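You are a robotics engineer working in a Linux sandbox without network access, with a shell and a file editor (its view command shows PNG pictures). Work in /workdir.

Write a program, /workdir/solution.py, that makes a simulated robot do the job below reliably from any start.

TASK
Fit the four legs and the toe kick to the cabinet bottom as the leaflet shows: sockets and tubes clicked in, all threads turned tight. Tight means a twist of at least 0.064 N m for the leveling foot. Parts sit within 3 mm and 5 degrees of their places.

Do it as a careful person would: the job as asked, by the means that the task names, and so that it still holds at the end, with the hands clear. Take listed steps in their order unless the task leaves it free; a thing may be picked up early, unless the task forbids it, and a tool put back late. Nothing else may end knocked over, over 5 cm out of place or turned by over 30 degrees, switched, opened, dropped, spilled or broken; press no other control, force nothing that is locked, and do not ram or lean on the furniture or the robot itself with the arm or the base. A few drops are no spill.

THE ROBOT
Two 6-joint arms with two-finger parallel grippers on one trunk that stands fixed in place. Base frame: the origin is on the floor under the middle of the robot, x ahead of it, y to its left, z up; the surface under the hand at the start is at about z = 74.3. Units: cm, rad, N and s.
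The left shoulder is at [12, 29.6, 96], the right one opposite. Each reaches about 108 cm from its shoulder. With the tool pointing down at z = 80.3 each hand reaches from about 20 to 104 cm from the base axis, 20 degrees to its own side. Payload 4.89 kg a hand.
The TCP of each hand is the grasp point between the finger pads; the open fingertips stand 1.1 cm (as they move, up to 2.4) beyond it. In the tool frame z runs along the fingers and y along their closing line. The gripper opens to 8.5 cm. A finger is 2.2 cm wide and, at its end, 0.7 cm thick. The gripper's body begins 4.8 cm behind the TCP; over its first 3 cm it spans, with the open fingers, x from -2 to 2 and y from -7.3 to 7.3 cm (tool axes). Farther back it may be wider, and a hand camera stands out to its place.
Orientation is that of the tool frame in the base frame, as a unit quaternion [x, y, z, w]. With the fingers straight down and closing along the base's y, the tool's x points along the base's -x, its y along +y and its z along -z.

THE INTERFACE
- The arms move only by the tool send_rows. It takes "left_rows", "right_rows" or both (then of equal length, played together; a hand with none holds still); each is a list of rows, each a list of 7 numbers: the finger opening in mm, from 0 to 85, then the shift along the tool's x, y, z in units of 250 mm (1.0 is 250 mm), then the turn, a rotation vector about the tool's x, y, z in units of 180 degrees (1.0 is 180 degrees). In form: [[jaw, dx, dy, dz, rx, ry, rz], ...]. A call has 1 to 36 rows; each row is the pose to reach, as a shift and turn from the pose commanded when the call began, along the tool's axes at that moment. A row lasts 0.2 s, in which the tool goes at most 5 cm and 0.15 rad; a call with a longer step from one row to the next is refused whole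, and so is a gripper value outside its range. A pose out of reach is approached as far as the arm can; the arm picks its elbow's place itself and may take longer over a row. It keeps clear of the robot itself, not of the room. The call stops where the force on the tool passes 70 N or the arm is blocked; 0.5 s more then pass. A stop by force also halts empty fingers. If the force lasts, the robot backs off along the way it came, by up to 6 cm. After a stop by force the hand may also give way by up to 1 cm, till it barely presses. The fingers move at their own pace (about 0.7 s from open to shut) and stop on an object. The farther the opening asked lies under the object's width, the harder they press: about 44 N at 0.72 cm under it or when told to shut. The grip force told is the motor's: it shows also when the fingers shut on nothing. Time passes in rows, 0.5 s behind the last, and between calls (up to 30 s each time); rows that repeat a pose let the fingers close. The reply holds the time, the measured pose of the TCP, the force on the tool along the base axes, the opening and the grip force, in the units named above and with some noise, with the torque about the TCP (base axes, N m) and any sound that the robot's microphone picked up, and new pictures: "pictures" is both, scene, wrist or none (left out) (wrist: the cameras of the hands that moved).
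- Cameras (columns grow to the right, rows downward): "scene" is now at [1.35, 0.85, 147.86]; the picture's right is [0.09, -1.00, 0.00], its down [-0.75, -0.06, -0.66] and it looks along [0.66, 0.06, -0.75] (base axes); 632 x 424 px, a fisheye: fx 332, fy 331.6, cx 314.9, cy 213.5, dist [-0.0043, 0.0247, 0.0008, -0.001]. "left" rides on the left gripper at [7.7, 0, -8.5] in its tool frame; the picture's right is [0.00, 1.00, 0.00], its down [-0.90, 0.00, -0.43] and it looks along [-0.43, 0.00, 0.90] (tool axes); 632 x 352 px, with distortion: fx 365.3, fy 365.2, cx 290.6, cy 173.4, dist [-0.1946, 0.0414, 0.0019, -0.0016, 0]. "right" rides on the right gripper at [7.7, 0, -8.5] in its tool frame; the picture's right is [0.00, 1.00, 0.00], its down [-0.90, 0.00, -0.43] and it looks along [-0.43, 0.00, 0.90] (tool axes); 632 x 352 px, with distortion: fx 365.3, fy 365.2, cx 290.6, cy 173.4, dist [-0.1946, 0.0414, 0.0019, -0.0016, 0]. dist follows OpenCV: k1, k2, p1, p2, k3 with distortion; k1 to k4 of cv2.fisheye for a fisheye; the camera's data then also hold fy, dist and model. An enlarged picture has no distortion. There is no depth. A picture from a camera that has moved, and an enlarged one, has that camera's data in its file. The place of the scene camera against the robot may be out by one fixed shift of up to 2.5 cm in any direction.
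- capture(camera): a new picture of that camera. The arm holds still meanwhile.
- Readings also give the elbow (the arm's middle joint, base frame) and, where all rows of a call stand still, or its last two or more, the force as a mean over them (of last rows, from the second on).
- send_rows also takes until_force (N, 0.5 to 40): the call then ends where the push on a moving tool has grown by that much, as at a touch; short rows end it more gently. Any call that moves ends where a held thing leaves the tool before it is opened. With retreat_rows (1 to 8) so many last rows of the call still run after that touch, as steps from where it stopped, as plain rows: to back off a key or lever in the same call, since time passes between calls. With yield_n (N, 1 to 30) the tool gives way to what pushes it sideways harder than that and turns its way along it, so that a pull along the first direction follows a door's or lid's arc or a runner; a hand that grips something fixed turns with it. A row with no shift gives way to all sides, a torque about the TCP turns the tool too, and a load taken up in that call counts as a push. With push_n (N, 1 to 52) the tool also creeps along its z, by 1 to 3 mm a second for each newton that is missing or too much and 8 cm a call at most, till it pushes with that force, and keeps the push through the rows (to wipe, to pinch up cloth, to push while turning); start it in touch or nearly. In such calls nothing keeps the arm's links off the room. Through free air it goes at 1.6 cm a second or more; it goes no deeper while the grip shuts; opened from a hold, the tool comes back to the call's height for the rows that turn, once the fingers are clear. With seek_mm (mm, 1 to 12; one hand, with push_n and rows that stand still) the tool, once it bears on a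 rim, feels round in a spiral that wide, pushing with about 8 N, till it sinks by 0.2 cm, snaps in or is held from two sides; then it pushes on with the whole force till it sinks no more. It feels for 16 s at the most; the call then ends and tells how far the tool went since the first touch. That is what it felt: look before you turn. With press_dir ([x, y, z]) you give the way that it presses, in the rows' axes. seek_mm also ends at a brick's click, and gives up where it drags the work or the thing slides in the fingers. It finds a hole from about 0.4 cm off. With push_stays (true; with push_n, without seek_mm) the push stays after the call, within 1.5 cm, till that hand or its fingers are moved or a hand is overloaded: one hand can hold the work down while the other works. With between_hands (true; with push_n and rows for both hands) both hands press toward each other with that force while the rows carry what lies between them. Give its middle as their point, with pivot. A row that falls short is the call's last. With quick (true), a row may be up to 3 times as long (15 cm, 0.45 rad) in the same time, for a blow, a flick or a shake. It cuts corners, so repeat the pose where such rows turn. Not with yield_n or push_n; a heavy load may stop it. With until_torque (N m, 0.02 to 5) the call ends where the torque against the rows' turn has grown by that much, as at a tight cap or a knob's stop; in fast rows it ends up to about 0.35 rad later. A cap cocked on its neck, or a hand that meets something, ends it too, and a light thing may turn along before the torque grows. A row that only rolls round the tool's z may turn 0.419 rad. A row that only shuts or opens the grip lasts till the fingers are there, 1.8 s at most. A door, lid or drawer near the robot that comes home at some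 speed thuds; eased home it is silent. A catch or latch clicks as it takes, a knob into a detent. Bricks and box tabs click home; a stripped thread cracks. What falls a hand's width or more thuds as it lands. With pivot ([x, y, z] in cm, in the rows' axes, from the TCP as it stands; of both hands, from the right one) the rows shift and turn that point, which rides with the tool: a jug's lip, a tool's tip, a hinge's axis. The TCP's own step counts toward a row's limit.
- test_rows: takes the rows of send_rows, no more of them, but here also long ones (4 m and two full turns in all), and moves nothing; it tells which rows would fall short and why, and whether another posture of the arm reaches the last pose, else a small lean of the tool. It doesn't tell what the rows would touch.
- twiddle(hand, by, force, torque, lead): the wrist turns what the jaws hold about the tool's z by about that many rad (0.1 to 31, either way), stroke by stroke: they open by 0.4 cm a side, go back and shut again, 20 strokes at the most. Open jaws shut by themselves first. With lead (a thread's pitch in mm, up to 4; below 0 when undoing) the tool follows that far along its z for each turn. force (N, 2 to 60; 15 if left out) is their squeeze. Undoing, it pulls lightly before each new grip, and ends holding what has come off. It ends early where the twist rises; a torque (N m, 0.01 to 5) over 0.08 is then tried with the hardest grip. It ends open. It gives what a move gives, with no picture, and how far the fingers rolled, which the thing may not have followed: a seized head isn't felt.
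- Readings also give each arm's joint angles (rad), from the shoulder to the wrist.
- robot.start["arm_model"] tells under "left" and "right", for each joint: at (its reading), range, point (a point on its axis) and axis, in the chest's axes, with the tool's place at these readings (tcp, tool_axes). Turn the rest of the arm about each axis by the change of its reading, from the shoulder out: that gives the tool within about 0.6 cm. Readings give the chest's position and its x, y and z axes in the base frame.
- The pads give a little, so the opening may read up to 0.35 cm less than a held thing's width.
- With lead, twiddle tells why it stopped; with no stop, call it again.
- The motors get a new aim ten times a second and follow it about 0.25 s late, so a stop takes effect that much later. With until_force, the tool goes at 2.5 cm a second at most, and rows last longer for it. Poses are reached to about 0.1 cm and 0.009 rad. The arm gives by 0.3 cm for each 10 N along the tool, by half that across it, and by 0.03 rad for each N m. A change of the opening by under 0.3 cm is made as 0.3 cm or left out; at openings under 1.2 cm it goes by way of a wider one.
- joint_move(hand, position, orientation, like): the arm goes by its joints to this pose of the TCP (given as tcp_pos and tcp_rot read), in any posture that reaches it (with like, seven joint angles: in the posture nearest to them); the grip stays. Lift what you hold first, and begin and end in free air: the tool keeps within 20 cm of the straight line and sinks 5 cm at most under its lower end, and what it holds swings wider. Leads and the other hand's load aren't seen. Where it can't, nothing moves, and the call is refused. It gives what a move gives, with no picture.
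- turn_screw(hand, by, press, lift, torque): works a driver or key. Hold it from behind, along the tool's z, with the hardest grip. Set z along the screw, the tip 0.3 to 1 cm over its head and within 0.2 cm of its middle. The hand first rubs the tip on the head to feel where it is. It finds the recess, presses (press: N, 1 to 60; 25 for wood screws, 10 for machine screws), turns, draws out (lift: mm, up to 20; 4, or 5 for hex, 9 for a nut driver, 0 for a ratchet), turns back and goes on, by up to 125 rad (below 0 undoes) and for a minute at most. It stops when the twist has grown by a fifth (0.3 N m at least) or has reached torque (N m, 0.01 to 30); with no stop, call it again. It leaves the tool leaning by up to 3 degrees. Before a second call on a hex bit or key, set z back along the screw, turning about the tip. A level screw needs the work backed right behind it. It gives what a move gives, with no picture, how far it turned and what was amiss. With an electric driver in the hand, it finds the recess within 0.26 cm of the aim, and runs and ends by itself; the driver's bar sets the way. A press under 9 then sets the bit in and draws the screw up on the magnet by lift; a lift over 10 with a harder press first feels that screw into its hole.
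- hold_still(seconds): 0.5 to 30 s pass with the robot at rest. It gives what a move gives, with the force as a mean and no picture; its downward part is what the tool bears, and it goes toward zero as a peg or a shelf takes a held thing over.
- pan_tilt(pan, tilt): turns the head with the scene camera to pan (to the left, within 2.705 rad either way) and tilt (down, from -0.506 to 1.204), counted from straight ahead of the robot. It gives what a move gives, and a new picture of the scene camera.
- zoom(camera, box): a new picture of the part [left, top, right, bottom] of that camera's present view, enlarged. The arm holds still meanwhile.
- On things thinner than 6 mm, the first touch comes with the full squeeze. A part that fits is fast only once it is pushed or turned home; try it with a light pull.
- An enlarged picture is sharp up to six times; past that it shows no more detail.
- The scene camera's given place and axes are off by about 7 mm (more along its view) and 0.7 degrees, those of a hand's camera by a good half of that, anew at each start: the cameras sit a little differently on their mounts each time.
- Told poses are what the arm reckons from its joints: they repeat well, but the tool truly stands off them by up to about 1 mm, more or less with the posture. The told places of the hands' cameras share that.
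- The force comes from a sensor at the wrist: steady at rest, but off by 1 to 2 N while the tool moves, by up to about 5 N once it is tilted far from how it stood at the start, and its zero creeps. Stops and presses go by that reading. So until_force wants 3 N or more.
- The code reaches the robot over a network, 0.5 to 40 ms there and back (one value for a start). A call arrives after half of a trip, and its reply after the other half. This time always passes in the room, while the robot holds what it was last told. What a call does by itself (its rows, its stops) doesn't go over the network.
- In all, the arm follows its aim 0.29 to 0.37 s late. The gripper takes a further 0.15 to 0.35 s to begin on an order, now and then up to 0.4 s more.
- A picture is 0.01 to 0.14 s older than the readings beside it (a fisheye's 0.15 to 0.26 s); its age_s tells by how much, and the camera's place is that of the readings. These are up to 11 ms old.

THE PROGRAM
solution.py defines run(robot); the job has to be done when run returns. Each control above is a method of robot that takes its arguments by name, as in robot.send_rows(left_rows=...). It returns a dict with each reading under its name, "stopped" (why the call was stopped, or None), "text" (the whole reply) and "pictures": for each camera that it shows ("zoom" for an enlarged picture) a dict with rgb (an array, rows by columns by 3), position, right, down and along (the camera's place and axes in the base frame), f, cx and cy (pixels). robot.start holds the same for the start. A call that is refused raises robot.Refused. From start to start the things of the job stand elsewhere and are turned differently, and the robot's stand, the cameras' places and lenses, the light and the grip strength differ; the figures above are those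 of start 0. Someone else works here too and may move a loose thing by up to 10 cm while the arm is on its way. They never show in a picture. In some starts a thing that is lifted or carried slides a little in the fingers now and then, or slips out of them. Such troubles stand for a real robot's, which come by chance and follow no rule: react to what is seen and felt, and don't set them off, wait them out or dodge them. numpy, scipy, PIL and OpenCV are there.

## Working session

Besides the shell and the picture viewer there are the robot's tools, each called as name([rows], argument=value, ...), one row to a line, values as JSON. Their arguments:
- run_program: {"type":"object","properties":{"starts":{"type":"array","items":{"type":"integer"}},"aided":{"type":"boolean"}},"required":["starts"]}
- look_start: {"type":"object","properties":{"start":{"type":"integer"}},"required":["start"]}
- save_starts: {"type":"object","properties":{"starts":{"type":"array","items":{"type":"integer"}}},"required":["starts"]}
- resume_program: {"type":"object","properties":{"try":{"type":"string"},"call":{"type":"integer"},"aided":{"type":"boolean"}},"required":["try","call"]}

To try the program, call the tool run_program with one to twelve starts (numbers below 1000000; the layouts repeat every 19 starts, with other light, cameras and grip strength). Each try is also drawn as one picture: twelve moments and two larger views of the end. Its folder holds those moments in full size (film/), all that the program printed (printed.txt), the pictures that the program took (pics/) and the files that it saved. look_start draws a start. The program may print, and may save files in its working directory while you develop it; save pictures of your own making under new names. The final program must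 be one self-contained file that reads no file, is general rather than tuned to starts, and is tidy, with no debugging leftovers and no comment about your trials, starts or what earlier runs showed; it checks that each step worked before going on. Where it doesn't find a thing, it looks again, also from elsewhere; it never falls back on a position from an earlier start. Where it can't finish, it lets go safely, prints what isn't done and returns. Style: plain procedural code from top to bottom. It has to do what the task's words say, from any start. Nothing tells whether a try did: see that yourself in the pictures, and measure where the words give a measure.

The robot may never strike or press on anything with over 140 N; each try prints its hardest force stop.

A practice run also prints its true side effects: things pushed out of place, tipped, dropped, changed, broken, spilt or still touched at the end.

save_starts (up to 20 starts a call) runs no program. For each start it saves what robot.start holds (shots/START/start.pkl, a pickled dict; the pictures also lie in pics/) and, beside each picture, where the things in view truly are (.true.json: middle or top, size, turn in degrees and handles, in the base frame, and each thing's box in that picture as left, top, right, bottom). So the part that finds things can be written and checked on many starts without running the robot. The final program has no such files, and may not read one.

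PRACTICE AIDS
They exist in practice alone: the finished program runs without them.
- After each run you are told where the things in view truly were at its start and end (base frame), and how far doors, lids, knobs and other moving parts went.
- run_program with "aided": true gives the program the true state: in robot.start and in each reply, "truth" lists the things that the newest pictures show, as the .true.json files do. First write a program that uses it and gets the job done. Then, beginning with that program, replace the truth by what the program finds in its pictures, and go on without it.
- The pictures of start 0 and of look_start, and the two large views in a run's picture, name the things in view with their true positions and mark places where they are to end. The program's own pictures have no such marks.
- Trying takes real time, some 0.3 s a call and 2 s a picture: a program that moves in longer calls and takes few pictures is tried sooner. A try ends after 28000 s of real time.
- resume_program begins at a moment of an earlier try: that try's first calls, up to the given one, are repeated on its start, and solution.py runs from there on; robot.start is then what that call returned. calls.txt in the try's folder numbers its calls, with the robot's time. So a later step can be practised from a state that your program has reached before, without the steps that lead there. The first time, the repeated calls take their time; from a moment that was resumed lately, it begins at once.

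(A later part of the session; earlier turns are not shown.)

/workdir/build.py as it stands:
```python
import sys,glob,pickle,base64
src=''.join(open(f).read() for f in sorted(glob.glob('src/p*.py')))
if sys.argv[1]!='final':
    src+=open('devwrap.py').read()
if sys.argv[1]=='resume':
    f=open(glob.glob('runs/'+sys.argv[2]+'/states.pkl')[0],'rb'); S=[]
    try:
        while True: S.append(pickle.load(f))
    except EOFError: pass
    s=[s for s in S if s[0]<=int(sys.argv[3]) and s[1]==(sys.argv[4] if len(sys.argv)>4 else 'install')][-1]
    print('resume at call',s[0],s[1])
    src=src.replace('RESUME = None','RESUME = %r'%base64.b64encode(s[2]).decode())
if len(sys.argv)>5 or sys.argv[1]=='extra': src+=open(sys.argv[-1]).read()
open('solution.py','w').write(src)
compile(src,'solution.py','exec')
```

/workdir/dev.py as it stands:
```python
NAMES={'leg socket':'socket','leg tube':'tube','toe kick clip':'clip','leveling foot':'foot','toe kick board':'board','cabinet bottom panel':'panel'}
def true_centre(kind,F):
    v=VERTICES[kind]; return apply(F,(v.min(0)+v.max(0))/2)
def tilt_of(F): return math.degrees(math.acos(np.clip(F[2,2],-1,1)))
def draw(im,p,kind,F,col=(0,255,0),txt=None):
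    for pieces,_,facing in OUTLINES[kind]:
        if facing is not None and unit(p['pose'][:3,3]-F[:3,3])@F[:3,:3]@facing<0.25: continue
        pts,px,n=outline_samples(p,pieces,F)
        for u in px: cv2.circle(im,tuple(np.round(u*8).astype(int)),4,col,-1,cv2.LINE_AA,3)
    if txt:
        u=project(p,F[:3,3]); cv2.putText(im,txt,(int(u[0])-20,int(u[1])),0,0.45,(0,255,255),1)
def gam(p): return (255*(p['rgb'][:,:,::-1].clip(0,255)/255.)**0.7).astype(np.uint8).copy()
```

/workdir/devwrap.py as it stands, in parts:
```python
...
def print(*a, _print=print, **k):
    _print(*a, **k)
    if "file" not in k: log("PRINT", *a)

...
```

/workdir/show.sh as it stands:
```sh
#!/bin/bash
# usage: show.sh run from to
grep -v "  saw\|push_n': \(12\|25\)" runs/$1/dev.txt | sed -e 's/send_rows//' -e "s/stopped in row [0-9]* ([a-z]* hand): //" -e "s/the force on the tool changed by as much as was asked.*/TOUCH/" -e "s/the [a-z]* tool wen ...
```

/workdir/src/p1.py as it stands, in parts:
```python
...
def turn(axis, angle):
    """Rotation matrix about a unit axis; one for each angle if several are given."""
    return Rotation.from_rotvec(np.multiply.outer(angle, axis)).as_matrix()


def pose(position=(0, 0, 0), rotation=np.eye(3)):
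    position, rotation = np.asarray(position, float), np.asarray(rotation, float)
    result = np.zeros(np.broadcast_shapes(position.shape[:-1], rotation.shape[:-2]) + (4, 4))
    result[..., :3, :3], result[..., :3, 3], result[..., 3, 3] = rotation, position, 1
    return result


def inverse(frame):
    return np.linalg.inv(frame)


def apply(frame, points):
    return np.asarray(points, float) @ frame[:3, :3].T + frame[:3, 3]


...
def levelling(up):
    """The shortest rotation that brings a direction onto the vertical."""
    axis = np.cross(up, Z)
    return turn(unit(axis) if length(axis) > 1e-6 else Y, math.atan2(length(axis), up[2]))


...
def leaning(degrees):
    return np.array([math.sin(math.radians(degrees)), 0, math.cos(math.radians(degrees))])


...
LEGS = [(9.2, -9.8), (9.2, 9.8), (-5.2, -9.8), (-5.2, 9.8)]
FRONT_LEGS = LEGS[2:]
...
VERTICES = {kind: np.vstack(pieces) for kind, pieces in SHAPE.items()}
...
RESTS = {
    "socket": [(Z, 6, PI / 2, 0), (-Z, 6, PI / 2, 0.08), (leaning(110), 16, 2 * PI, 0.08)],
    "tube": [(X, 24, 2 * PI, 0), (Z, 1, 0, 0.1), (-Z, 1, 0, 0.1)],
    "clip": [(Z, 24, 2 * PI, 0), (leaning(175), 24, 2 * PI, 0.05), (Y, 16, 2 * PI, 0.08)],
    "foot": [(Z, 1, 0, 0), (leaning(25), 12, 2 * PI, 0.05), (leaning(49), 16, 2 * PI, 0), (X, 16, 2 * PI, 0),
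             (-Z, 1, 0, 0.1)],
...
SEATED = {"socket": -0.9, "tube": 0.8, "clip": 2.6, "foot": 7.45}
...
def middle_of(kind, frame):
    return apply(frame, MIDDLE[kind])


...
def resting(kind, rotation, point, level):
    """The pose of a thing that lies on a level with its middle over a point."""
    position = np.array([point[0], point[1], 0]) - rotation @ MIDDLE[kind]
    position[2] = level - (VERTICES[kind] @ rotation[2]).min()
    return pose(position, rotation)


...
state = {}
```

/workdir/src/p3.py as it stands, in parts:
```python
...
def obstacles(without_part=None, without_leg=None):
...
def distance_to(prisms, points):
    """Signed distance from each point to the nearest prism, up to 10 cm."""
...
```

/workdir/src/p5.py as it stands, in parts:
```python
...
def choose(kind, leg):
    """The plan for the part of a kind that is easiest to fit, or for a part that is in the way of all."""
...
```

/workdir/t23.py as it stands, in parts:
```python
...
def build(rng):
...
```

```bash
cd /workdir && cat > t28.py <<'EOF'
# dropped parts in all rests, on or near the panel
exec(open('t23.py').read().split("if __name__")[0])
STEPS=[(k,l) for k,legs in (("socket", LEGS), ("tube", LEGS), ("clip", FRONT_LEGS),("foot", LEGS)) for l in legs]
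def case(n):
    rng=np.random.default_rng(n); build(rng)
    i=rng.integers(len(STEPS)); kind,leg=STEPS[i]
    for k,l in STEPS[:i+1]:
        j=[a for a,p in enumerate(state['loose']) if p['kind']==k][0]; state['loose'].pop(j)
    for k,l in STEPS[:i]: state['fitted'][k,l]=pose([*l,SEATED[k]])
    state['loose']=[p for p in state['loose'] if p['kind']!=kind]
    r=rng.integers(len(RESTS[kind])); up=RESTS[kind][r][0]
    if kind=='foot' and r==1: up=leaning(49)
    prisms=obstacles()
    for _ in range(1000):
        c=apply(state['panel'],[rng.uniform(-11.5,11.5),rng.uniform(-12.5,12.5),0])
        F=resting(kind,turn(Z,rng.uniform(0,7))@levelling(up),c,c[2])
        V=apply(F,VERTICES[kind]); V=np.vstack([V,middle_of(kind,F)]); V[:,2]=c[2]+0.5
        if distance_to(prisms[prisms[:,7]>c[2]+0.4],V).min()>0.1: break
    part={'kind':kind,'pose':F,'score':1,'failures':0,'seen by':None}; state['loose'].append(part)
    s='%d %s step%d rest%d at %s panel %s:'%(n,kind,i,r,apply(inverse(state['panel']),c)[:2].round(1),state['panel'][:2,3]); t0=time.time()
    for stage in range(5):
        pl=choose(kind,leg)
        if 'grasp' not in pl: s+=' NONE'; break
        s+=' %.0f/w%.1f'%(pl['cost'],pl['width'])
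        if pl['stage'] is None: break
        if pl['part']['kind']!=kind: s+='(clear)'
        pl['part']['pose']=pl['stage']
    else: s+=' LOOP'
    print(s,'%.0fs'%(time.time()-t0),flush=True)
if __name__=='__main__':
    for n in range(int(sys.argv[1]),int(sys.argv[2])): case(n)
EOF
export OMP_NUM_THREADS=1 OPENBLAS_NUM_THREADS=1; nohup python3 t28.py 0 400 > tmp/t28.txt 2>&1 &
sleep 45; cd /workdir; cat tmp/t28.txt; python3 build.py dev; cat lib.py | head -20
```

```text
0 foot step13 rest1 at [5.3 2.9] panel [81.5 11. ]: 3/w5.0 0s
1 foot step11 rest4 at [-7.2 -2.7] panel [71.5  6. ]: 26/w5.0 5/w5.0 1/w5.0 5s
2 socket step0 rest1 at [-2.6 -1.3] panel [81.5  1. ]: 28/w5.4 28/w5.4 28/w5.4 28/w5.4 28/w5.4 LOOP 8s
3 tube step6 rest2 at [-3.5 -3.8] panel [81.5 -4. ]: 6/w3.4 1/w3.4 3s
4 tube step4 rest2 at [0.6 3.2] panel [76.5 16. ]: 5/w3.4 1/w3.4 2s
5 foot step12 rest0 at [-1.   4.2] panel [76.5 16. ]: 1/w5.0 0s
6 clip step8 rest0 at [9.3 1.5] panel [71.5  6. ]: 1/w4.3 0s
7 foot step11 rest0 at [-7.4 -3.8] panel [81.5 11. ]: 1/w5.0 0s
8 socket step2 rest1 at [ 7.3 -3.4] panel [76.5  1. ]: 28/w5.4 28/w5.4 28/w5.4 28/w5.4 28/w5.4 LOOP 8s
9 clip step9 rest0 at [-8.8  2.4] panel [71.5 16. ]: 1/w4.3 0s
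10 foot step12 rest1 at [ 1.  11.6] panel [76.5 16. ]: 8/w5.0 1/w5.0 1s
11 foot step11 rest2 at [-0.  -5.4] panel [61.5 -4. ]: 1/w5.0 0s
12 foot step10 rest0 at [-0.  -0.4] panel [76.5  1. ]: 1/w5.0 0s
import json,time,sys,pickle,glob,os
for f in sorted(glob.glob('src/p*.py')): exec(compile(open(f).read(),f,'exec'))
exec(open('dev.py').read())
np.set_printoptions(precision=2,suppress=True,linewidth=170)
def undist(p):
    im=p['rgb']
    if p.get('dist') is not None and len(p['dist'])==5:
        K=np.array([[p['f'],0,p['cx']],[0,p['fy'],p['cy']],[0,0,1]]); K2=K.copy(); K2[1,1]=p['f']
        im=cv2.undistort(im,K,np.array(p['dist']),None,K2)
    return dict(p,rgb=im)
def load(f):
    p=json.load(open(f[:-4]+'.json')); p['rgb']=cv2.imread(f)[:,:,::-1].copy(); return undist(p)
CAMT=pose([7.7,0,-8.5],np.array([[0,1,0],[-0.902,0,-0.432],[-0.432,0,0.902]]).T)
```

run_program(starts=[50,51,52,53,54,55,56,57,58,59,60,61], aided=true)

```text
start 50: the program ran to its end; ended at 1182 s after 366 calls; force stops 0; side effects: none; picture: runs/028_start50/film.png
truly, at the start (base frame, cm): toe kick clip middle [75.6, -41.2, 75.2], turned 96.0 degrees; toe kick clip middle [97.7, -21.8, 75.2], turned -155.0 degrees; toe kick board middle [91.4, -31.5, 79.5], turned -90.0 degrees; leg socket middle [79.8, 48.8, 75.8], turned -58.0 degrees; leg tube middle [85.3, 25.5, 75.7], turned -32.0 degrees; leveling foot middle [61.5, -13.3, 75.7], turned -126.0 degrees; leg socket middle [65.9, 29.2, 75.8], turned 21.0 degrees; leg tube middle [75.7, 34.5, 75.7], turned -21.0 degrees; leveling foot middle [64.7, -28.9, 75.7], turned -32.0 degrees; leg socket middle [75.0, 22.8, 75.8], turned 92.0 degrees; leg tube middle [100.9, 16.3, 75.7], turned 112.0 degrees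; leveling foot middle [81.9, -21.4, 75.7], turned -84.0 degrees; leg socket middle [98.5, 34.3, 75.8], turned 168.0 degrees; leg tube middle [87.2, 37.7, 75.7], turned 53.0 degrees; leveling foot middle [82.2, -51.8, 75.7], turned 175.0 degrees; cabinet bottom panel middle [81.5, 1.0, 75.2], turned -90.0 degrees
truly, at the end (base frame, cm): toe kick clip middle [75.2, -8.7, 79.9], turned -91.0 degrees; toe kick clip middle [75.5, 10.8, 79.9], turned -92.0 degrees; toe kick board middle [72.1, 1.1, 81.1], turned -91.0 degrees; leg socket middle [90.8, 10.6, 77.0], turned -91.0 degrees; leg tube middle [90.8, 10.6, 81.2], turned 162.0 degrees; leveling foot middle [90.8, 10.6, 85.3], turned 65.0 degrees; leg socket middle [76.4, 10.8, 77.0], turned -1.0 degrees; leg tube middle [76.1, -8.8, 81.2], turned 152.0 degrees; leveling foot middle [76.1, -8.8, 85.3], turned 179.0 degrees; leg socket middle [90.5, -9.0, 77.0], turned 89.0 degrees; leg tube middle [76.4, 10.8, 81.2], turned 173.0 degrees; leveling foot middle [76.4, 10.8, 85.3], turned 78.0 degrees; leg socket middle [76.1, -8.8, 77.0], turned 179.0 degrees; leg tube middle [90.5, -9.0, 81.2], turned 160.0 degrees; leveling foot middle [90.5, -9.0, 85.3], turned 29.0 degrees
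Trouble: the fingers missed the clip
The legs and the toe kick are fitted.
END calls 366 time 1182.2 cpu 51 fitted 14

start 51: the program ran to its end; ended at 1151 s after 347 calls; force stops 0; side effects: none; picture: runs/028_start51/film.png
truly, at the start (base frame, cm): toe kick clip middle [51.1, -35.2, 75.2], turned 176.0 degrees; toe kick clip middle [77.8, -9.1, 75.2], turned -157.0 degrees; toe kick board middle [71.4, -16.5, 79.5], turned -90.0 degrees; leg socket middle [52.2, 47.2, 75.8], turned 165.0 degrees; leg tube middle [80.0, 39.7, 75.7], turned 62.0 degrees; leveling foot middle [62.7, -31.6, 75.7], turned 21.0 degrees; leg socket middle [48.5, 37.3, 75.8], turned -93.0 degrees; leg tube middle [46.1, 60.8, 75.7], turned -96.0 degrees; leveling foot middle [65.7, -18.8, 75.7], turned -67.0 degrees; leg socket middle [56.6, 58.7, 75.8], turned 91.0 degrees; leg tube middle [85.7, 52.9, 75.7], turned -119.0 degrees; leveling foot middle [60.6, -2.5, 75.7], turned -13.0 degrees; leg socket middle [66.4, 69.4, 75.8], turned 100.0 degrees; leg tube middle [71.3, 49.8, 75.7], turned 85.0 degrees; leveling foot middle [49.2, -23.4, 75.7], turned -53.0 degrees; cabinet bottom panel middle [61.5, 16.0, 75.2], turned -90.0 degrees
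truly, at the end (base frame, cm): toe kick clip middle [54.7, 6.8, 79.9], turned -93.0 degrees; toe kick clip middle [55.8, 26.3, 79.9], turned -94.0 degrees; toe kick board middle [51.9, 16.8, 81.1], turned -94.0 degrees; leg socket middle [56.7, 26.3, 77.0], turned 177.0 degrees; leg tube middle [71.1, 25.4, 81.2], turned 116.0 degrees; leveling foot middle [55.5, 6.7, 85.3], turned -123.0 degrees; leg socket middle [71.1, 25.4, 77.0], turned -93.0 degrees; leg tube middle [55.5, 6.7, 81.2], turned 147.0 degrees; leveling foot middle [69.9, 5.9, 85.3], turned 124.0 degrees; leg socket middle [69.9, 5.9, 77.0], turned -3.0 degrees; leg tube middle [56.7, 26.3, 81.2], turned 176.0 degrees; leveling foot middle [56.7, 26.3, 85.3], turned 148.0 degrees; leg socket middle [55.5, 6.7, 77.0], turned -4.0 degrees; leg tube middle [69.9, 5.9, 81.2], turned 160.0 degrees; leveling foot middle [71.1, 25.4, 85.3], turned 170.0 degrees
Trouble: the fingers missed the tube
The legs and the toe kick are fitted.
END calls 347 time 1151.3 cpu 49 fitted 14

start 52: the program ran to its end; ended at 1080 s after 344 calls; force stops 0; side effects: none; picture: runs/028_start52/film.png
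truly, at the start (base frame, cm): toe kick clip middle [63.7, -46.5, 75.2], turned -84.0 degrees; toe kick clip middle [50.1, -34.2, 75.2], turned 54.0 degrees; toe kick board middle [76.4, -26.5, 79.5], turned -90.0 degrees; leg socket middle [55.1, 36.9, 75.8], turned -1.0 degrees; leg tube middle [69.6, 33.6, 75.7], turned -73.0 degrees; leveling foot middle [52.1, -13.0, 75.7], turned -13.0 degrees; leg socket middle [70.3, 43.4, 75.8], turned -154.0 degrees; leg tube middle [84.5, 44.9, 75.7], turned -54.0 degrees; leg socket middle [89.3, 37.2, 75.8], turned 82.0 degrees; leg tube middle [74.2, 57.0, 75.7], turned -86.0 degrees; leveling foot middle [68.4, -16.2, 75.7], turned 69.0 degrees; leg socket middle [80.5, 31.6, 75.8], turned 95.0 degrees; leg tube middle [84.2, 51.3, 75.7], turned 2.0 degrees; leveling foot middle [64.3, -29.9, 75.7], turned 159.0 degrees; cabinet bottom panel middle [66.5, 6.0, 75.2], turned -90.0 degrees
truly, at the end (base frame, cm): toe kick clip middle [59.5, -3.5, 79.9], turned -93.0 degrees; toe kick clip middle [60.4, 16.0, 79.9], turned -93.0 degrees; toe kick board middle [56.7, 6.5, 81.1], turned -93.0 degrees; leg socket middle [75.7, 15.4, 77.0], turned -2.0 degrees; leg tube middle [74.8, -4.2, 81.2], turned 152.0 degrees; leveling foot middle [75.7, 15.4, 85.3], turned 121.0 degrees; leg socket middle [61.3, 16.1, 77.0], turned 177.0 degrees; leg tube middle [75.7, 15.4, 81.2], turned 148.0 degrees; leveling foot middle [61.3, 16.1, 85.3], turned 115.0 degrees; leg socket middle [60.4, -3.5, 77.0], turned 87.0 degrees; leg tube middle [61.3, 16.1, 81.2], turned 70.0 degrees; leveling foot middle [74.8, -4.2, 85.3], turned -91.0 degrees; leg socket middle [74.8, -4.2, 77.0], turned 87.0 degrees; leg tube middle [60.4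, -3.5, 81.2], turned 141.0 degrees; leveling foot middle [60.4, -3.5, 85.3], turned 13.0 degrees
Trouble: the tube slipped from the grip
The legs and the toe kick are fitted.
END calls 344 time 1079.6 cpu 42 fitted 14

start 53: the program ran to its end; ended at 1082 s after 324 calls; force stops 0; side effects: none; picture: runs/028_start53/film.png
truly, at the start (base frame, cm): toe kick clip middle [67.2, -47.1, 75.2], turned -68.0 degrees; toe kick clip middle [49.7, -39.1, 75.2], turned 44.0 degrees; toe kick board middle [76.4, -26.5, 79.5], turned -90.0 degrees; leg socket middle [68.2, 35.4, 75.8], turned 71.0 degrees; leg tube middle [73.6, 46.0, 75.7], turned 58.0 degrees; leveling foot middle [49.3, -18.7, 75.7], turned 80.0 degrees; leg socket middle [48.1, 30.6, 75.8], turned 0.0 degrees; leg tube middle [56.3, 32.1, 75.7], turned -148.0 degrees; leveling foot middle [59.3, -33.9, 75.7], turned -127.0 degrees; leg socket middle [84.5, 57.3, 75.8], turned 132.0 degrees; leg tube middle [73.1, 27.6, 75.7], turned 170.0 degrees; leveling foot middle [70.3, -17.0, 75.7], turned -161.0 degrees; leg socket middle [83.5, 39.2, 75.8], turned 173.0 degrees; leg tube middle [52.5, 45.4, 75.7], turned -142.0 degrees; leveling foot middle [69.4, -26.0, 75.7], turned -23.0 degrees; cabinet bottom panel middle [66.5, 6.0, 75.2], turned -90.0 degrees
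truly, at the end (base frame, cm): toe kick clip middle [60.4, -3.5, 79.9], turned -90.0 degrees; toe kick clip middle [61.0, 16.1, 79.9], turned -91.0 degrees; toe kick board middle [57.4, 6.4, 81.1], turned -92.0 degrees; leg socket middle [61.2, -3.5, 77.0], turned 88.0 degrees; leg tube middle [75.6, -4.0, 81.2], turned 157.0 degrees; leveling foot middle [76.3, 15.6, 85.3], turned -71.0 degrees; leg socket middle [75.6, -4.0, 77.0], turned -2.0 degrees; leg tube middle [61.9, 16.1, 81.2], turned 163.0 degrees; leveling foot middle [61.9, 16.1, 85.3], turned 104.0 degrees; leg socket middle [61.9, 16.1, 77.0], turned 88.0 degrees; leg tube middle [61.2, -3.5, 81.2], turned 143.0 degrees; leveling foot middle [61.2, -3.5, 85.3], turned 32.0 degrees; leg socket middle [76.3, 15.6, 77.0], turned 178.0 degrees; leg tube middle [76.3, 15.6, 81.2], turned 154.0 degrees; leveling foot middle [75.6, -4.0, 85.3], turned 177.0 degrees
The legs and the toe kick are fitted.
END calls 324 time 1082.1 cpu 33 fitted 14

start 54: the program ran to its end; ended at 2669 s after 1193 calls; force stops 0; side effects: none; picture: runs/028_start54/film.png
truly, at the start (base frame, cm): toe kick clip middle [56.7, -22.6, 75.2], turned 86.0 degrees; toe kick clip middle [72.4, -19.9, 75.2], turned 149.0 degrees; toe kick board middle [81.4, -16.5, 79.5], turned -90.0 degrees; leg socket middle [90.6, 35.5, 75.8], turned 174.0 degrees; leg tube middle [91.9, 15.3, 75.7], turned -86.0 degrees; leveling foot middle [72.4, -6.4, 75.7], turned -42.0 degrees; leg socket middle [86.9, 45.7, 75.8], turned 43.0 degrees; leg tube middle [76.2, 41.9, 75.7], turned 102.0 degrees; leveling foot middle [59.8, -35.7, 75.7], turned 8.0 degrees; leg socket middle [89.5, 63.1, 75.8], turned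 135.0 degrees; leg tube middle [57.5, 48.2, 75.7], turned -128.0 degrees; leveling foot middle [92.3, -10.5, 75.7], turned 86.0 degrees; leg socket middle [61.4, 59.1, 75.8], turned 113.0 degrees; leg tube middle [68.1, 40.0, 75.7], turned -52.0 degrees; leveling foot middle [92.5, 0.8, 75.7], turned 121.0 degrees; cabinet bottom panel middle [71.5, 16.0, 75.2], turned -90.0 degrees
truly, at the end (base frame, cm): toe kick clip middle [56.7, -22.6, 75.2], turned 86.0 degrees; toe kick clip middle [72.4, -19.9, 75.2], turned 149.0 degrees; toe kick board middle [81.4, -16.5, 79.5], turned -90.0 degrees; leg socket middle [80.7, 6.2, 77.0], turned 180.0 degrees; leg tube middle [93.6, 8.7, 75.7], turned -171.0 degrees; leveling foot middle [72.4, -6.4, 75.7], turned -42.0 degrees; leg socket middle [66.3, 25.8, 77.0], turned 0.0 degrees; leg tube middle [80.7, 25.8, 81.2], turned -177.0 degrees; leveling foot middle [59.8, -35.7, 75.7], turned 8.0 degrees; leg socket middle [66.3, 6.2, 77.0], turned 90.0 degrees; leg tube middle [80.7, 6.2, 81.2], turned 163.0 degrees; leveling foot middle [92.3, -10.5, 75.7], turned 86.0 degrees; leg socket middle [80.7, 25.8, 77.0], turned 90.0 degrees; leg tube middle [66.3, 6.2, 81.2], turned 158.0 degrees; leveling foot middle [73.6, 16.0, 77.8], turned 113.0 degrees
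Trouble: no tube could be taken up
Trouble: no tube could be taken up
Trouble: the tube lies where no hand can take it
Trouble: no tube could be taken up
Trouble: no tube could be taken up
Trouble: no tube could be taken up
Giving up, since a step failed six times. Not done: tube, clip, clip, foot, foot, foot, foot, toe kick.
END calls 1193 time 2668.6 cpu 304 fitted 7

start 55: the program ran to its end; ended at 1249 s after 404 calls; force stops 0; side effects: none; picture: runs/028_start55/film.png
truly, at the start (base frame, cm): toe kick clip middle [72.6, -45.2, 75.2], turned -132.0 degrees; toe kick board middle [81.4, -31.5, 79.5], turned -90.0 degrees; leg socket middle [72.7, 33.6, 75.8], turned -78.0 degrees; leg tube middle [69.6, 47.6, 75.7], turned -92.0 degrees; leveling foot middle [61.0, -34.9, 75.7], turned 77.0 degrees; leg socket middle [57.5, 25.1, 75.8], turned 31.0 degrees; leg tube middle [87.0, 25.2, 75.7], turned 51.0 degrees; leveling foot middle [52.1, -33.0, 75.7], turned 69.0 degrees; leg socket middle [60.4, 43.7, 75.8], turned -79.0 degrees; leg tube middle [77.7, 43.7, 75.7], turned -129.0 degrees; leveling foot middle [60.9, -46.3, 75.7], turned -1.0 degrees; leg socket middle [71.5, 22.7, 75.8], turned -73.0 degrees; leg tube middle [94.4, 37.6, 75.7], turned 54.0 degrees; leveling foot middle [88.5, -22.2, 75.7], turned -35.0 degrees; cabinet bottom panel middle [71.5, 1.0, 75.2], turned -90.0 degrees
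truly, at the end (base frame, cm): toe kick clip middle [64.9, -8.9, 79.9], turned -91.0 degrees; toe kick clip middle [65.4, 10.7, 79.9], turned -91.0 degrees; toe kick board middle [61.9, 1.0, 81.1], turned -92.0 degrees; leg socket middle [66.4, 10.7, 77.0], turned -92.0 degrees; leg tube middle [65.8, -8.9, 81.2], turned -155.0 degrees; leveling foot middle [66.4, 10.7, 85.3], turned -19.0 degrees; leg socket middle [80.2, -9.3, 77.0], turned -1.0 degrees; leg tube middle [80.2, -9.3, 81.2], turned 152.0 degrees; leveling foot middle [80.2, -9.3, 85.3], turned -96.0 degrees; leg socket middle [65.8, -8.9, 77.0], turned -91.0 degrees; leg tube middle [66.4, 10.7, 81.2], turned 150.0 degrees; leveling foot middle [80.7, 10.3, 85.3], turned -124.0 degrees; leg socket middle [80.7, 10.3, 77.0], turned -91.0 degrees; leg tube middle [80.7, 10.3, 81.2], turned 166.0 degrees; leveling foot middle [65.8, -8.9, 85.3], turned 94.0 degrees
The legs and the toe kick are fitted.
END calls 404 time 1248.7 cpu 36 fitted 14

start 56: the program ran to its end; ended at 1109 s after 344 calls; force stops 0; side effects: none; picture: runs/028_start56/film.png
truly, at the start (base frame, cm): toe kick clip middle [50.4, -40.8, 75.2], turned 19.0 degrees; toe kick clip middle [69.7, -32.4, 75.2], turned 12.0 degrees; toe kick board middle [76.4, -21.5, 79.5], turned -90.0 degrees; leg socket middle [67.5, 32.5, 75.8], turned -154.0 degrees; leg tube middle [79.8, 35.1, 75.7], turned -15.0 degrees; leveling foot middle [59.3, -8.1, 75.7], turned 74.0 degrees; leg socket middle [67.6, 45.2, 75.8], turned 3.0 degrees; leg tube middle [47.2, 41.2, 75.7], turned 123.0 degrees; leveling foot middle [54.4, -20.6, 76.7], turned -90.0 degrees; leg socket middle [86.9, 59.0, 75.8], turned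 148.0 degrees; leg tube middle [57.6, 41.7, 75.7], turned 135.0 degrees; leveling foot middle [69.7, -24.5, 75.7], turned -11.0 degrees; leg socket middle [56.6, 55.5, 75.8], turned -1.0 degrees; leg tube middle [90.3, 45.4, 75.7], turned 8.0 degrees; leveling foot middle [83.3, -18.6, 75.7], turned 6.0 degrees; cabinet bottom panel middle [66.5, 11.0, 75.2], turned -90.0 degrees
truly, at the end (base frame, cm): toe kick clip middle [60.3, 1.4, 79.9], turned -90.0 degrees; toe kick clip middle [60.8, 21.0, 79.9], turned -91.0 degrees; toe kick board middle [57.3, 11.2, 81.1], turned -91.0 degrees; leg socket middle [61.6, 21.0, 77.0], turned 179.0 degrees; leg tube middle [61.1, 1.4, 81.2], turned 143.0 degrees; leveling foot middle [61.1, 1.4, 85.3], turned -172.0 degrees; leg socket middle [75.5, 1.1, 77.0], turned -1.0 degrees; leg tube middle [76.0, 20.6, 81.2], turned 175.0 degrees; leveling foot middle [76.0, 20.6, 85.3], turned 130.0 degrees; leg socket middle [61.1, 1.4, 77.0], turned 89.0 degrees; leg tube middle [75.5, 1.1, 81.2], turned 156.0 degrees; leveling foot middle [75.5, 1.1, 85.3], turned -172.0 degrees; leg socket middle [76.0, 20.6, 77.0], turned -1.0 degrees; leg tube middle [61.6, 21.0, 81.2], turned -134.0 degrees; leveling foot middle [61.6, 21.0, 85.3], turned 162.0 degrees
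The legs and the toe kick are fitted.
END calls 344 time 1108.7 cpu 48 fitted 14

start 57: the program ran to its end; ended at 1343 s after 461 calls; force stops 0; side effects: none; picture: runs/028_start57/film.png
truly, at the start (base frame, cm): toe kick clip middle [56.7, -41.0, 75.2], turned 98.0 degrees; toe kick clip middle [93.8, -28.0, 75.2], turned -83.0 degrees; toe kick board middle [81.4, -31.5, 79.5], turned -90.0 degrees; leg socket middle [53.0, 26.5, 75.8], turned 173.0 degrees; leg tube middle [87.4, 52.4, 75.7], turned 60.0 degrees; leveling foot middle [52.0, -19.3, 75.7], turned -60.0 degrees; leg socket middle [63.6, 42.7, 75.8], turned 107.0 degrees; leg tube middle [62.2, 25.8, 75.7], turned 54.0 degrees; leveling foot middle [68.9, -47.4, 75.7], turned -60.0 degrees; leg socket middle [72.1, 27.9, 75.8], turned -110.0 degrees; leg tube middle [84.8, 29.0, 75.7], turned 165.0 degrees; leveling foot middle [67.6, -22.4, 76.7], turned -90.0 degrees; leg socket middle [74.6, 42.2, 75.8], turned -69.0 degrees; leg tube middle [89.1, 38.1, 75.7], turned 80.0 degrees; leveling foot middle [72.9, -31.9, 75.7], turned -35.0 degrees; cabinet bottom panel middle [71.5, 1.0, 75.2], turned -90.0 degrees
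truly, at the end (base frame, cm): toe kick clip middle [65.1, -9.1, 79.9], turned -91.0 degrees; toe kick clip middle [65.4, 10.5, 79.9], turned -91.0 degrees; toe kick board middle [62.0, 0.7, 81.1], turned -91.0 degrees; leg socket middle [80.4, -9.3, 77.0], turned 179.0 degrees; leg tube middle [66.0, -9.1, 81.2], turned 146.0 degrees; leveling foot middle [80.4, -9.3, 85.3], turned 135.0 degrees; leg socket middle [66.3, 10.5, 77.0], turned 90.0 degrees; leg tube middle [80.4, -9.3, 81.2], turned 154.0 degrees; leveling foot middle [80.7, 10.3, 85.3], turned 174.0 degrees; leg socket middle [66.0, -9.1, 77.0], turned -91.0 degrees; leg tube middle [66.3, 10.5, 81.2], turned -137.0 degrees; leveling foot middle [66.3, 10.5, 85.3], turned 115.0 degrees; leg socket middle [80.7, 10.3, 77.0], turned -91.0 degrees; leg tube middle [80.7, 10.3, 81.2], turned 170.0 degrees; leveling foot middle [66.0, -9.1, 85.3], turned 172.0 degrees
Trouble: the tube didn't click in
The legs and the toe kick are fitted.
END calls 461 time 1342.6 cpu 73 fitted 14

start 58: the program ran to its end; ended at 1135 s after 353 calls; force stops 0; side effects: none; picture: runs/028_start58/film.png
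truly, at the start (base frame, cm): toe kick clip middle [60.3, -34.5, 75.2], turned 168.0 degrees; toe kick clip middle [74.0, -38.9, 75.2], turned -94.0 degrees; toe kick board middle [81.4, -21.5, 79.5], turned -90.0 degrees; leg socket middle [67.0, 34.5, 75.8], turned 85.0 degrees; leg tube middle [51.8, 22.3, 75.7], turned 145.0 degrees; leveling foot middle [52.9, -3.2, 75.7], turned 10.0 degrees; leg socket middle [55.9, 48.2, 75.8], turned 15.0 degrees; leg tube middle [78.7, 44.4, 75.7], turned -78.0 degrees; leveling foot middle [56.2, -25.6, 75.7], turned -8.0 degrees; leg socket middle [64.3, 46.9, 75.8], turned 82.0 degrees; leg tube middle [65.5, 62.5, 75.7], turned -177.0 degrees; leveling foot middle [90.7, -16.3, 75.7], turned 30.0 degrees; leg socket middle [78.4, 57.1, 75.8], turned -162.0 degrees; leg tube middle [93.7, 47.8, 75.7], turned -165.0 degrees; leveling foot middle [75.0, -11.6, 75.7], turned -1.0 degrees; cabinet bottom panel middle [71.5, 11.0, 75.2], turned -90.0 degrees
truly, at the end (base frame, cm): toe kick clip middle [65.8, 21.0, 79.9], turned -93.0 degrees; toe kick clip middle [65.1, 1.4, 79.9], turned -92.0 degrees; toe kick board middle [62.2, 11.3, 81.1], turned -92.0 degrees; leg socket middle [66.0, 1.4, 77.0], turned 88.0 degrees; leg tube middle [80.4, 0.9, 81.2], turned -163.0 degrees; leveling foot middle [80.4, 0.9, 85.3], turned -157.0 degrees; leg socket middle [66.7, 21.0, 77.0], turned -2.0 degrees; leg tube middle [81.1, 20.5, 81.2], turned 150.0 degrees; leveling foot middle [66.0, 1.4, 85.3], turned -147.0 degrees; leg socket middle [81.1, 20.5, 77.0], turned 87.0 degrees; leg tube middle [66.0, 1.4, 81.2], turned 148.0 degrees; leveling foot middle [66.7, 21.0, 85.3], turned -114.0 degrees; leg socket middle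 [80.4, 0.9, 77.0], turned 178.0 degrees; leg tube middle [66.7, 21.0, 81.2], turned 164.0 degrees; leveling foot middle [81.1, 20.5, 85.3], turned -159.0 degrees
Trouble: the fingers missed the clip
The legs and the toe kick are fitted.
END calls 353 time 1135.3 cpu 41 fitted 14

start 59: the program ran to its end; ended at 1095 s after 325 calls; force stops 0; side effects: none; picture: runs/028_start59/film.png
truly, at the start (base frame, cm): toe kick clip middle [42.3, -31.0, 75.2], turned -142.0 degrees; toe kick clip middle [63.4, -44.8, 75.2], turned 142.0 degrees; toe kick board middle [71.4, -26.5, 79.5], turned -90.0 degrees; leg socket middle [47.9, 28.3, 75.8], turned 9.0 degrees; leg tube middle [45.4, 38.7, 75.7], turned -96.0 degrees; leveling foot middle [45.7, -44.3, 75.7], turned -25.0 degrees; leg socket middle [60.9, 27.9, 75.8], turned 164.0 degrees; leg tube middle [78.8, 34.5, 75.7], turned 0.0 degrees; leveling foot middle [43.0, -20.2, 75.7], turned -98.0 degrees; leg socket middle [69.7, 34.8, 75.8], turned -99.0 degrees; leg tube middle [79.7, 45.3, 75.7], turned 131.0 degrees; leveling foot middle [80.7, -22.1, 75.7], turned 32.0 degrees; leg socket middle [53.9, 51.4, 75.8], turned -172.0 degrees; leg tube middle [68.8, 47.8, 75.7], turned -171.0 degrees; leveling foot middle [65.7, -26.0, 75.7], turned -165.0 degrees; cabinet bottom panel middle [61.5, 6.0, 75.2], turned -90.0 degrees
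truly, at the end (base frame, cm): toe kick clip middle [49.9, -1.8, 79.9], turned -110.0 degrees; toe kick clip middle [56.5, 16.6, 79.9], turned -110.0 degrees; toe kick board middle [50.2, 8.6, 81.1], turned -110.0 degrees; leg socket middle [64.2, -7.0, 77.0], turned -20.0 degrees; leg tube middle [64.2, -7.0, 81.2], turned 134.0 degrees; leveling foot middle [70.9, 11.5, 85.3], turned -173.0 degrees; leg socket middle [70.9, 11.5, 77.0], turned 160.0 degrees; leg tube middle [57.3, 16.3, 81.2], turned -136.0 degrees; leveling foot middle [64.2, -7.0, 85.3], turned 76.0 degrees; leg socket middle [50.7, -2.1, 77.0], turned -110.0 degrees; leg tube middle [70.9, 11.5, 81.2], turned 132.0 degrees; leveling foot middle [50.7, -2.1, 85.3], turned -139.0 degrees; leg socket middle [57.3, 16.3, 77.0], turned 160.0 degrees; leg tube middle [50.7, -2.1, 81.2], turned 134.0 degrees; leveling foot middle [57.3, 16.3, 85.3], turned 40.0 degrees
Trouble: the panel is not where it was
The legs and the toe kick are fitted.
END calls 325 time 1095.3 cpu 40 fitted 14

start 60: the program ran to its end; ended at 1104 s after 332 calls; force stops 0; side effects: none; picture: runs/028_start60/film.png
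truly, at the start (base frame, cm): toe kick clip middle [51.4, -32.1, 75.2], turned 152.0 degrees; toe kick clip middle [69.2, -32.1, 75.2], turned -108.0 degrees; toe kick board middle [76.4, -16.5, 79.5], turned -90.0 degrees; leg socket middle [75.5, 39.3, 75.8], turned -176.0 degrees; leg tube middle [82.7, 50.5, 75.7], turned -71.0 degrees; leveling foot middle [60.1, -31.0, 75.7], turned 47.0 degrees; leg socket middle [52.3, 55.8, 75.8], turned -18.0 degrees; leg tube middle [84.9, 18.8, 75.7], turned 70.0 degrees; leveling foot middle [50.7, -19.5, 75.7], turned -173.0 degrees; leg socket middle [67.5, 55.5, 75.8], turned 121.0 degrees; leg tube middle [72.0, 67.6, 75.7], turned 115.0 degrees; leveling foot middle [87.5, -16.8, 75.7], turned -95.0 degrees; leg socket middle [67.0, 38.2, 75.8], turned 4.0 degrees; leg tube middle [55.8, 45.9, 75.7], turned -28.0 degrees; leveling foot middle [67.5, -17.9, 75.7], turned 134.0 degrees; cabinet bottom panel middle [66.5, 16.0, 75.2], turned -90.0 degrees
truly, at the end (base frame, cm): toe kick clip middle [60.9, 26.2, 79.9], turned -94.0 degrees; toe kick clip middle [59.9, 6.6, 79.9], turned -92.0 degrees; toe kick board middle [57.1, 16.6, 81.1], turned -93.0 degrees; leg socket middle [76.1, 25.4, 77.0], turned 177.0 degrees; leg tube middle [61.8, 26.2, 81.2], turned 177.0 degrees; leveling foot middle [75.1, 5.8, 85.3], turned -101.0 degrees; leg socket middle [60.7, 6.6, 77.0], turned -94.0 degrees; leg tube middle [75.1, 5.8, 81.2], turned 154.0 degrees; leveling foot middle [76.1, 25.4, 85.3], turned 87.0 degrees; leg socket middle [75.1, 5.8, 77.0], turned 87.0 degrees; leg tube middle [60.7, 6.6, 81.2], turned 152.0 degrees; leveling foot middle [60.7, 6.6, 85.3], turned 107.0 degrees; leg socket middle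 [61.8, 26.2, 77.0], turned -3.0 degrees; leg tube middle [76.1, 25.4, 81.2], turned 170.0 degrees; leveling foot middle [61.8, 26.2, 85.3], turned -36.0 degrees
The legs and the toe kick are fitted.
END calls 332 time 1104.0 cpu 40 fitted 14

start 61: the program ran to its end; ended at 1073 s after 496 calls; force stops 0; side effects: lg tube2 on the floor; picture: runs/028_start61/film.png
truly, at the start (base frame, cm): toe kick clip middle [79.7, -18.9, 75.2], turned 47.0 degrees; toe kick clip middle [78.9, -30.8, 75.2], turned 145.0 degrees; toe kick board middle [86.4, -16.5, 79.5], turned -90.0 degrees; leg socket middle [85.5, 44.4, 75.8], turned 4.0 degrees; leg tube middle [82.9, 37.9, 75.7], turned 1.0 degrees; leveling foot middle [78.9, -7.8, 76.5], turned 87.0 degrees; leg socket middle [71.3, 67.7, 75.8], turned -169.0 degrees; leg tube middle [70.3, 59.5, 75.7], turned 11.0 degrees; leveling foot middle [58.4, -21.9, 75.7], turned 18.0 degrees; leg socket middle [98.0, 51.7, 75.8], turned 170.0 degrees; leg tube middle [94.9, 40.2, 75.7], turned -29.0 degrees; leveling foot middle [70.0, -23.8, 75.7], turned -177.0 degrees; leg socket middle [76.8, 47.5, 75.8], turned -82.0 degrees; leg tube middle [66.1, 46.1, 75.7], turned 31.0 degrees; leveling foot middle [68.4, -37.5, 75.7], turned -67.0 degrees; cabinet bottom panel middle [76.5, 16.0, 75.2], turned -90.0 degrees
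truly, at the end (base frame, cm): toe kick clip middle [79.7, -18.9, 75.2], turned 47.0 degrees; toe kick clip middle [78.9, -30.8, 75.2], turned 145.0 degrees; toe kick board middle [86.4, -16.5, 79.5], turned -90.0 degrees; leg socket middle [85.7, 25.9, 77.0], turned 1.0 degrees; leg tube middle [71.3, 6.3, 81.2], turned -178.0 degrees; leveling foot middle [78.9, -7.8, 76.5], turned 87.0 degrees; leg socket middle [85.7, 6.3, 77.0], turned -180.0 degrees; leg tube middle [85.7, 6.3, 81.2], turned 162.0 degrees; leveling foot middle [58.4, -21.9, 75.7], turned 18.0 degrees; leg socket middle [71.3, 6.3, 77.0], turned -179.0 degrees; leg tube middle [39.6, -8.9, 1.7], turned 97.0 degrees; leveling foot middle [70.0, -23.8, 75.7], turned -177.0 degrees; leg socket middle [71.3, 25.9, 77.0], turned -89.0 degrees; leg tube middle [85.7, 25.9, 81.2], turned 172.0 degrees; leveling foot middle [68.4, -37.5, 75.7], turned -67.0 degrees
Trouble: the tube slipped from the grip
Trouble: no tube is to be found
Trouble: no tube is to be found
Trouble: no tube is to be found
Trouble: no tube is to be found
Trouble: no tube is to be found
Trouble: no tube is to be found
Giving up, since a step failed six times. Not done: tube, clip, clip, foot, foot, foot, foot, toe kick.
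END calls 496 time 1073.3 cpu 129 fitted 7
```

```bash
cd /workdir && grep -n "PRINT\|====" runs/028_start54/dev.txt | cut -c1-150 | head -30; ./show.sh 028_start54 120 330 | grep -v "panel share" | cut -c1-170 | head -90
```

```text
28:[35 t62] ======== install socket (9.2, -9.8) cpu 12
43:[53 t105] ======== install socket (9.2, 9.8) cpu 14
57:[70 t138] ======== install socket (-5.2, -9.8) cpu 16
70:[87 t170] ======== install socket (-5.2, 9.8) cpu 17
84:[104 t201] ======== install tube (9.2, -9.8) cpu 17
100:[124 t242] ======== install tube (9.2, 9.8) cpu 20
115:[145 t289] ======== install tube (-5.2, -9.8) cpu 22
129:[166 t332] ======== install tube (-5.2, 9.8) cpu 23
194:[318 t682] PRINT Trouble: no tube could be taken up
205:[324 t690] ======== install tube (-5.2, 9.8) cpu 70
272:[501 t1103] PRINT Trouble: no tube could be taken up
283:[507 t1111] ======== install tube (-5.2, 9.8) cpu 124
336:[647 t1432] PRINT Trouble: the tube lies where no hand can take it
347:[653 t1441] ======== install tube (-5.2, 9.8) cpu 165
410:[822 t1830] PRINT Trouble: no tube could be taken up
421:[828 t1838] ======== install tube (-5.2, 9.8) cpu 210
488:[1006 t2245] PRINT Trouble: no tube could be taken up
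499:[1012 t2253] ======== install tube (-5.2, 9.8) cpu 259
566:[1190 t2661] PRINT Trouble: no tube could be taken up
567:[1190 t2661] PRINT Giving up, since a step failed six times. Not done: tube, clip, clip, foot, foot, foot, foot, toe kick.
569:[1193 t2669] PRINT END calls 1193 time 2668.6 cpu 304 fitted 7
[122 t240] let go at [ 9.33 -9.86 0.91]
[124 t242] ======== install tube (9.2, 9.8) cpu 20
[124 t242] plan ('tube', (9.2, 9.8)) left 1.0 [68.21 39.9 75.64] None grasp tilt 0.90
[127 t250] plan ('tube', (9.2, 9.8)) left 1.2 [76.18 41.87 75.63] left grasp tilt 0.90
[130 t262] l {'until_force': 7} [76.61 39.72 76.84] F [0.2, 1.2, 1.0] T [-0.24, 0.01, -0.02] w 5.05 []
[131 t264] picked [76.61 39.72 76.85] w 3.4
[134 t270] held tube share 0.82 moved [0.09 0.01 0.05] [ 0. -0. -3.6] [77.15 20.62 86.37] err[ 0.05 -0.08 0.07] tilt43/43 yaw175.0/180.0
[138 t280] l {'until_force': 7} [79.59 25.69 83.62] F [-1.1, -0.1, 5.1] T [0.04, 0.1, -0.04] w 3.4 []
[139 t281] l {'until_force': 7} [79.59 25.69 83.62] F [-1.0, -0.1, 5.3] T [0.05, 0.13, -0.05] w 3.4 []
[139 t281] entered: off goal [-0.03 -0.01 0.31]
[143 t286] let go at [9.19 9.8 0.98]
[145 t289] ======== install tube (-5.2, -9.8) cpu 22
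[145 t289] plan ('tube', (-5.2, -9.8)) left 1.0 [68.05 39.94 75.63] None grasp tilt 0.90
[148 t296] plan ('tube', (-5.2, -9.8)) left 1.0 [67.99 40.01 75.64] left grasp tilt 0.90
[150 t302] l {'until_force': 7} [66.7 41.77 76.72] F [0.2, -1.4, 0.2] T [0.18, 0.0, 0.07] w 5.05 []
[151 t304] picked [66.69 41.77 76.73] w 3.4
[154 t312] held tube share 0.81 moved [0.03 0. 0.05] [0. 0. 2.1] [64.06 12. 86.42] err[ 0.06 -0. 0.12] tilt42/42 yaw167.6/165.0
[159 t322] l {'until_force': 7} [65.33 6.58 83.59] F [-0.8, -1.3, 4.9] T [0.14, -0.02, 0.13] w 3.4 []
[159 t322] entered: off goal [-0.05 0.04 0.28]
[162 t327] l {'push_n': 38} [65.3 6.61 83.43] F [-4.6, -0.5, 38.2] T [0.08, -0.08, 0.11] w 3.4 ['heard: snap']
[164 t329] let go at [-5.14 -9.8 0.96]
[166 t332] ======== install tube (-5.2, 9.8) cpu 23
[166 t332] plan ('tube', (-5.2, 9.8)) None inf [93.69 8.62 75.64] None 
[179 t362] plan ('tube', (-5.2, 9.8)) left 6.5 STAGE [92.53 0.72 78.24] None grasp tilt 0.60
[181 t367] plan ('tube', (-5.2, 9.8)) left 5.7 STAGE [92.47 0.8 78.25] left grasp tilt 0.60
[183 t373] l {'until_force': 7} [91.6 0.85 78.37] F [-0.7, -0.7, 1.5] T [0.13, 0.01, 0.02] w 6.65 []
[184 t376] picked [91.6 0.84 78.39] w 5.0
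[186 t377] held foot share 0.93 moved [-0.02 -0.03 0.06] [ 0.1 0. -3.5] [92.36 0.73 80.75] err[-0.04 -0.07 -0.05] tilt0/0 yaw-6.8/121.0
[188 t383] l {'until_force': 3.5} [72.77 16.17 80.48] F [-0.4, -1.1, 1.2] T [0.17, -0.01, 0.06] w 5.0 ["TOUCH
[188 t383] let go at [2.02 0.03 0.03]
[190 t386] plan ('tube', (-5.2, 9.8)) None inf [93.84 8.85 75.64] None 
[203 t415] plan ('tube', (-5.2, 9.8)) None inf [93.69 8.55 75.64] None 
[216 t444] plan ('tube', (-5.2, 9.8)) None inf [93.65 8.57 75.64] None 
[229 t473] plan ('tube', (-5.2, 9.8)) None inf [93.67 8.57 75.64] None 
[242 t503] plan ('tube', (-5.2, 9.8)) None inf [93.66 8.54 75.64] None 
[254 t532] plan ('tube', (-5.2, 9.8)) None inf [93.66 8.52 75.64] None 
[267 t562] plan ('tube', (-5.2, 9.8)) None inf [93.65 8.51 75.64] None 
[279 t591] plan ('tube', (-5.2, 9.8)) None inf [93.65 8.56 75.64] None 
[291 t620] plan ('tube', (-5.2, 9.8)) None inf [93.63 8.55 75.64] None 
[304 t649] plan ('tube', (-5.2, 9.8)) None inf [93.65 8.52 75.64] None 
[316 t678] plan ('tube', (-5.2, 9.8)) None inf [93.61 8.53 75.64] None 
[318 t682] PRINT Trouble: no tube could be taken up
[319 t684] l {'until_force': 15} [89.58 9.58 87.14] F [-0.4, -0.6, 0.8] T [0.1, -0.04, 0.01] w 8.53 []
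[324 t690] survey [71.55 15.83 75.17] tilt0 ccffff
[324 t690] ======== install tube (-5.2, 9.8) cpu 70
```

```bash
cd /workdir && grep "PRINT\|====" runs/028_start61/dev.txt | cut -c1-150 | head -14; echo; grep "PRINT\|====" runs/028_start59/dev.txt | cut -c1-150; grep -c . tmp/t28.txt; grep "NONE\|LOOP" tmp/t28.txt | awk '{print $2,$4,$(NF-1)}' | sort | uniq -c; awk '{print $2,$4}' tmp/t28.txt | sort | uniq -c
```

```text
[35 t62] ======== install socket (9.2, -9.8) cpu 13
[51 t104] ======== install socket (9.2, 9.8) cpu 15
[67 t136] ======== install socket (-5.2, -9.8) cpu 17
[84 t169] ======== install socket (-5.2, 9.8) cpu 18
[107 t229] ======== install tube (9.2, -9.8) cpu 20
[125 t274] ======== install tube (9.2, 9.8) cpu 22
[147 t322] ======== install tube (-5.2, -9.8) cpu 24
[156 t348] PRINT Trouble: the tube slipped from the grip
[161 t355] ======== install tube (-5.2, -9.8) cpu 31
[193 t443] ======== install tube (-5.2, 9.8) cpu 34
[241 t540] PRINT Trouble: no tube is to be found
[244 t540] ======== install tube (-5.2, 9.8) cpu 50
[292 t647] PRINT Trouble: no tube is to be found
[295 t647] ======== install tube (-5.2, 9.8) cpu 67

[35 t66] ======== install socket (9.2, -9.8) cpu 14
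[52 t112] ======== install socket (9.2, 9.8) cpu 16
[68 t144] ======== install socket (-5.2, -9.8) cpu 18
[83 t174] ======== install socket (-5.2, 9.8) cpu 20
[102 t210] ======== install tube (9.2, -9.8) cpu 21
[119 t249] ======== install tube (9.2, 9.8) cpu 22
[137 t289] ======== install tube (-5.2, -9.8) cpu 23
[153 t325] ======== install tube (-5.2, 9.8) cpu 25
[176 t395] ======== install clip (-5.2, -9.8) cpu 26
[193 t433] ======== install clip (-5.2, 9.8) cpu 27
[210 t471] ======== install foot (9.2, -9.8) cpu 28
[232 t611] ======== install foot (9.2, 9.8) cpu 30
[252 t751] ======== install foot (-5.2, -9.8) cpu 32
[274 t892] ======== install foot (-5.2, 9.8) cpu 35
[294 t1030] ======== board
[296 t1034] PRINT Trouble: the panel is not where it was
[301 t1040] ======== board
[325 t1095] PRINT The legs and the toe kick are fitted.
[325 t1095] PRINT END calls 325 time 1095.3 cpu 40 fitted 14
400
     11 clip rest1 NONE
     16 socket rest1 LOOP
      2 socket rest1 NONE
      3 socket rest2 LOOP
     22 clip rest0
     11 clip rest1
      9 clip rest2
     31 foot rest0
     21 foot rest1
     24 foot rest2
     13 foot rest3
     30 foot rest4
     45 socket rest0
     36 socket rest1
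     34 socket rest2
     38 tube rest0
     43 tube rest1
     43 tube rest2
```

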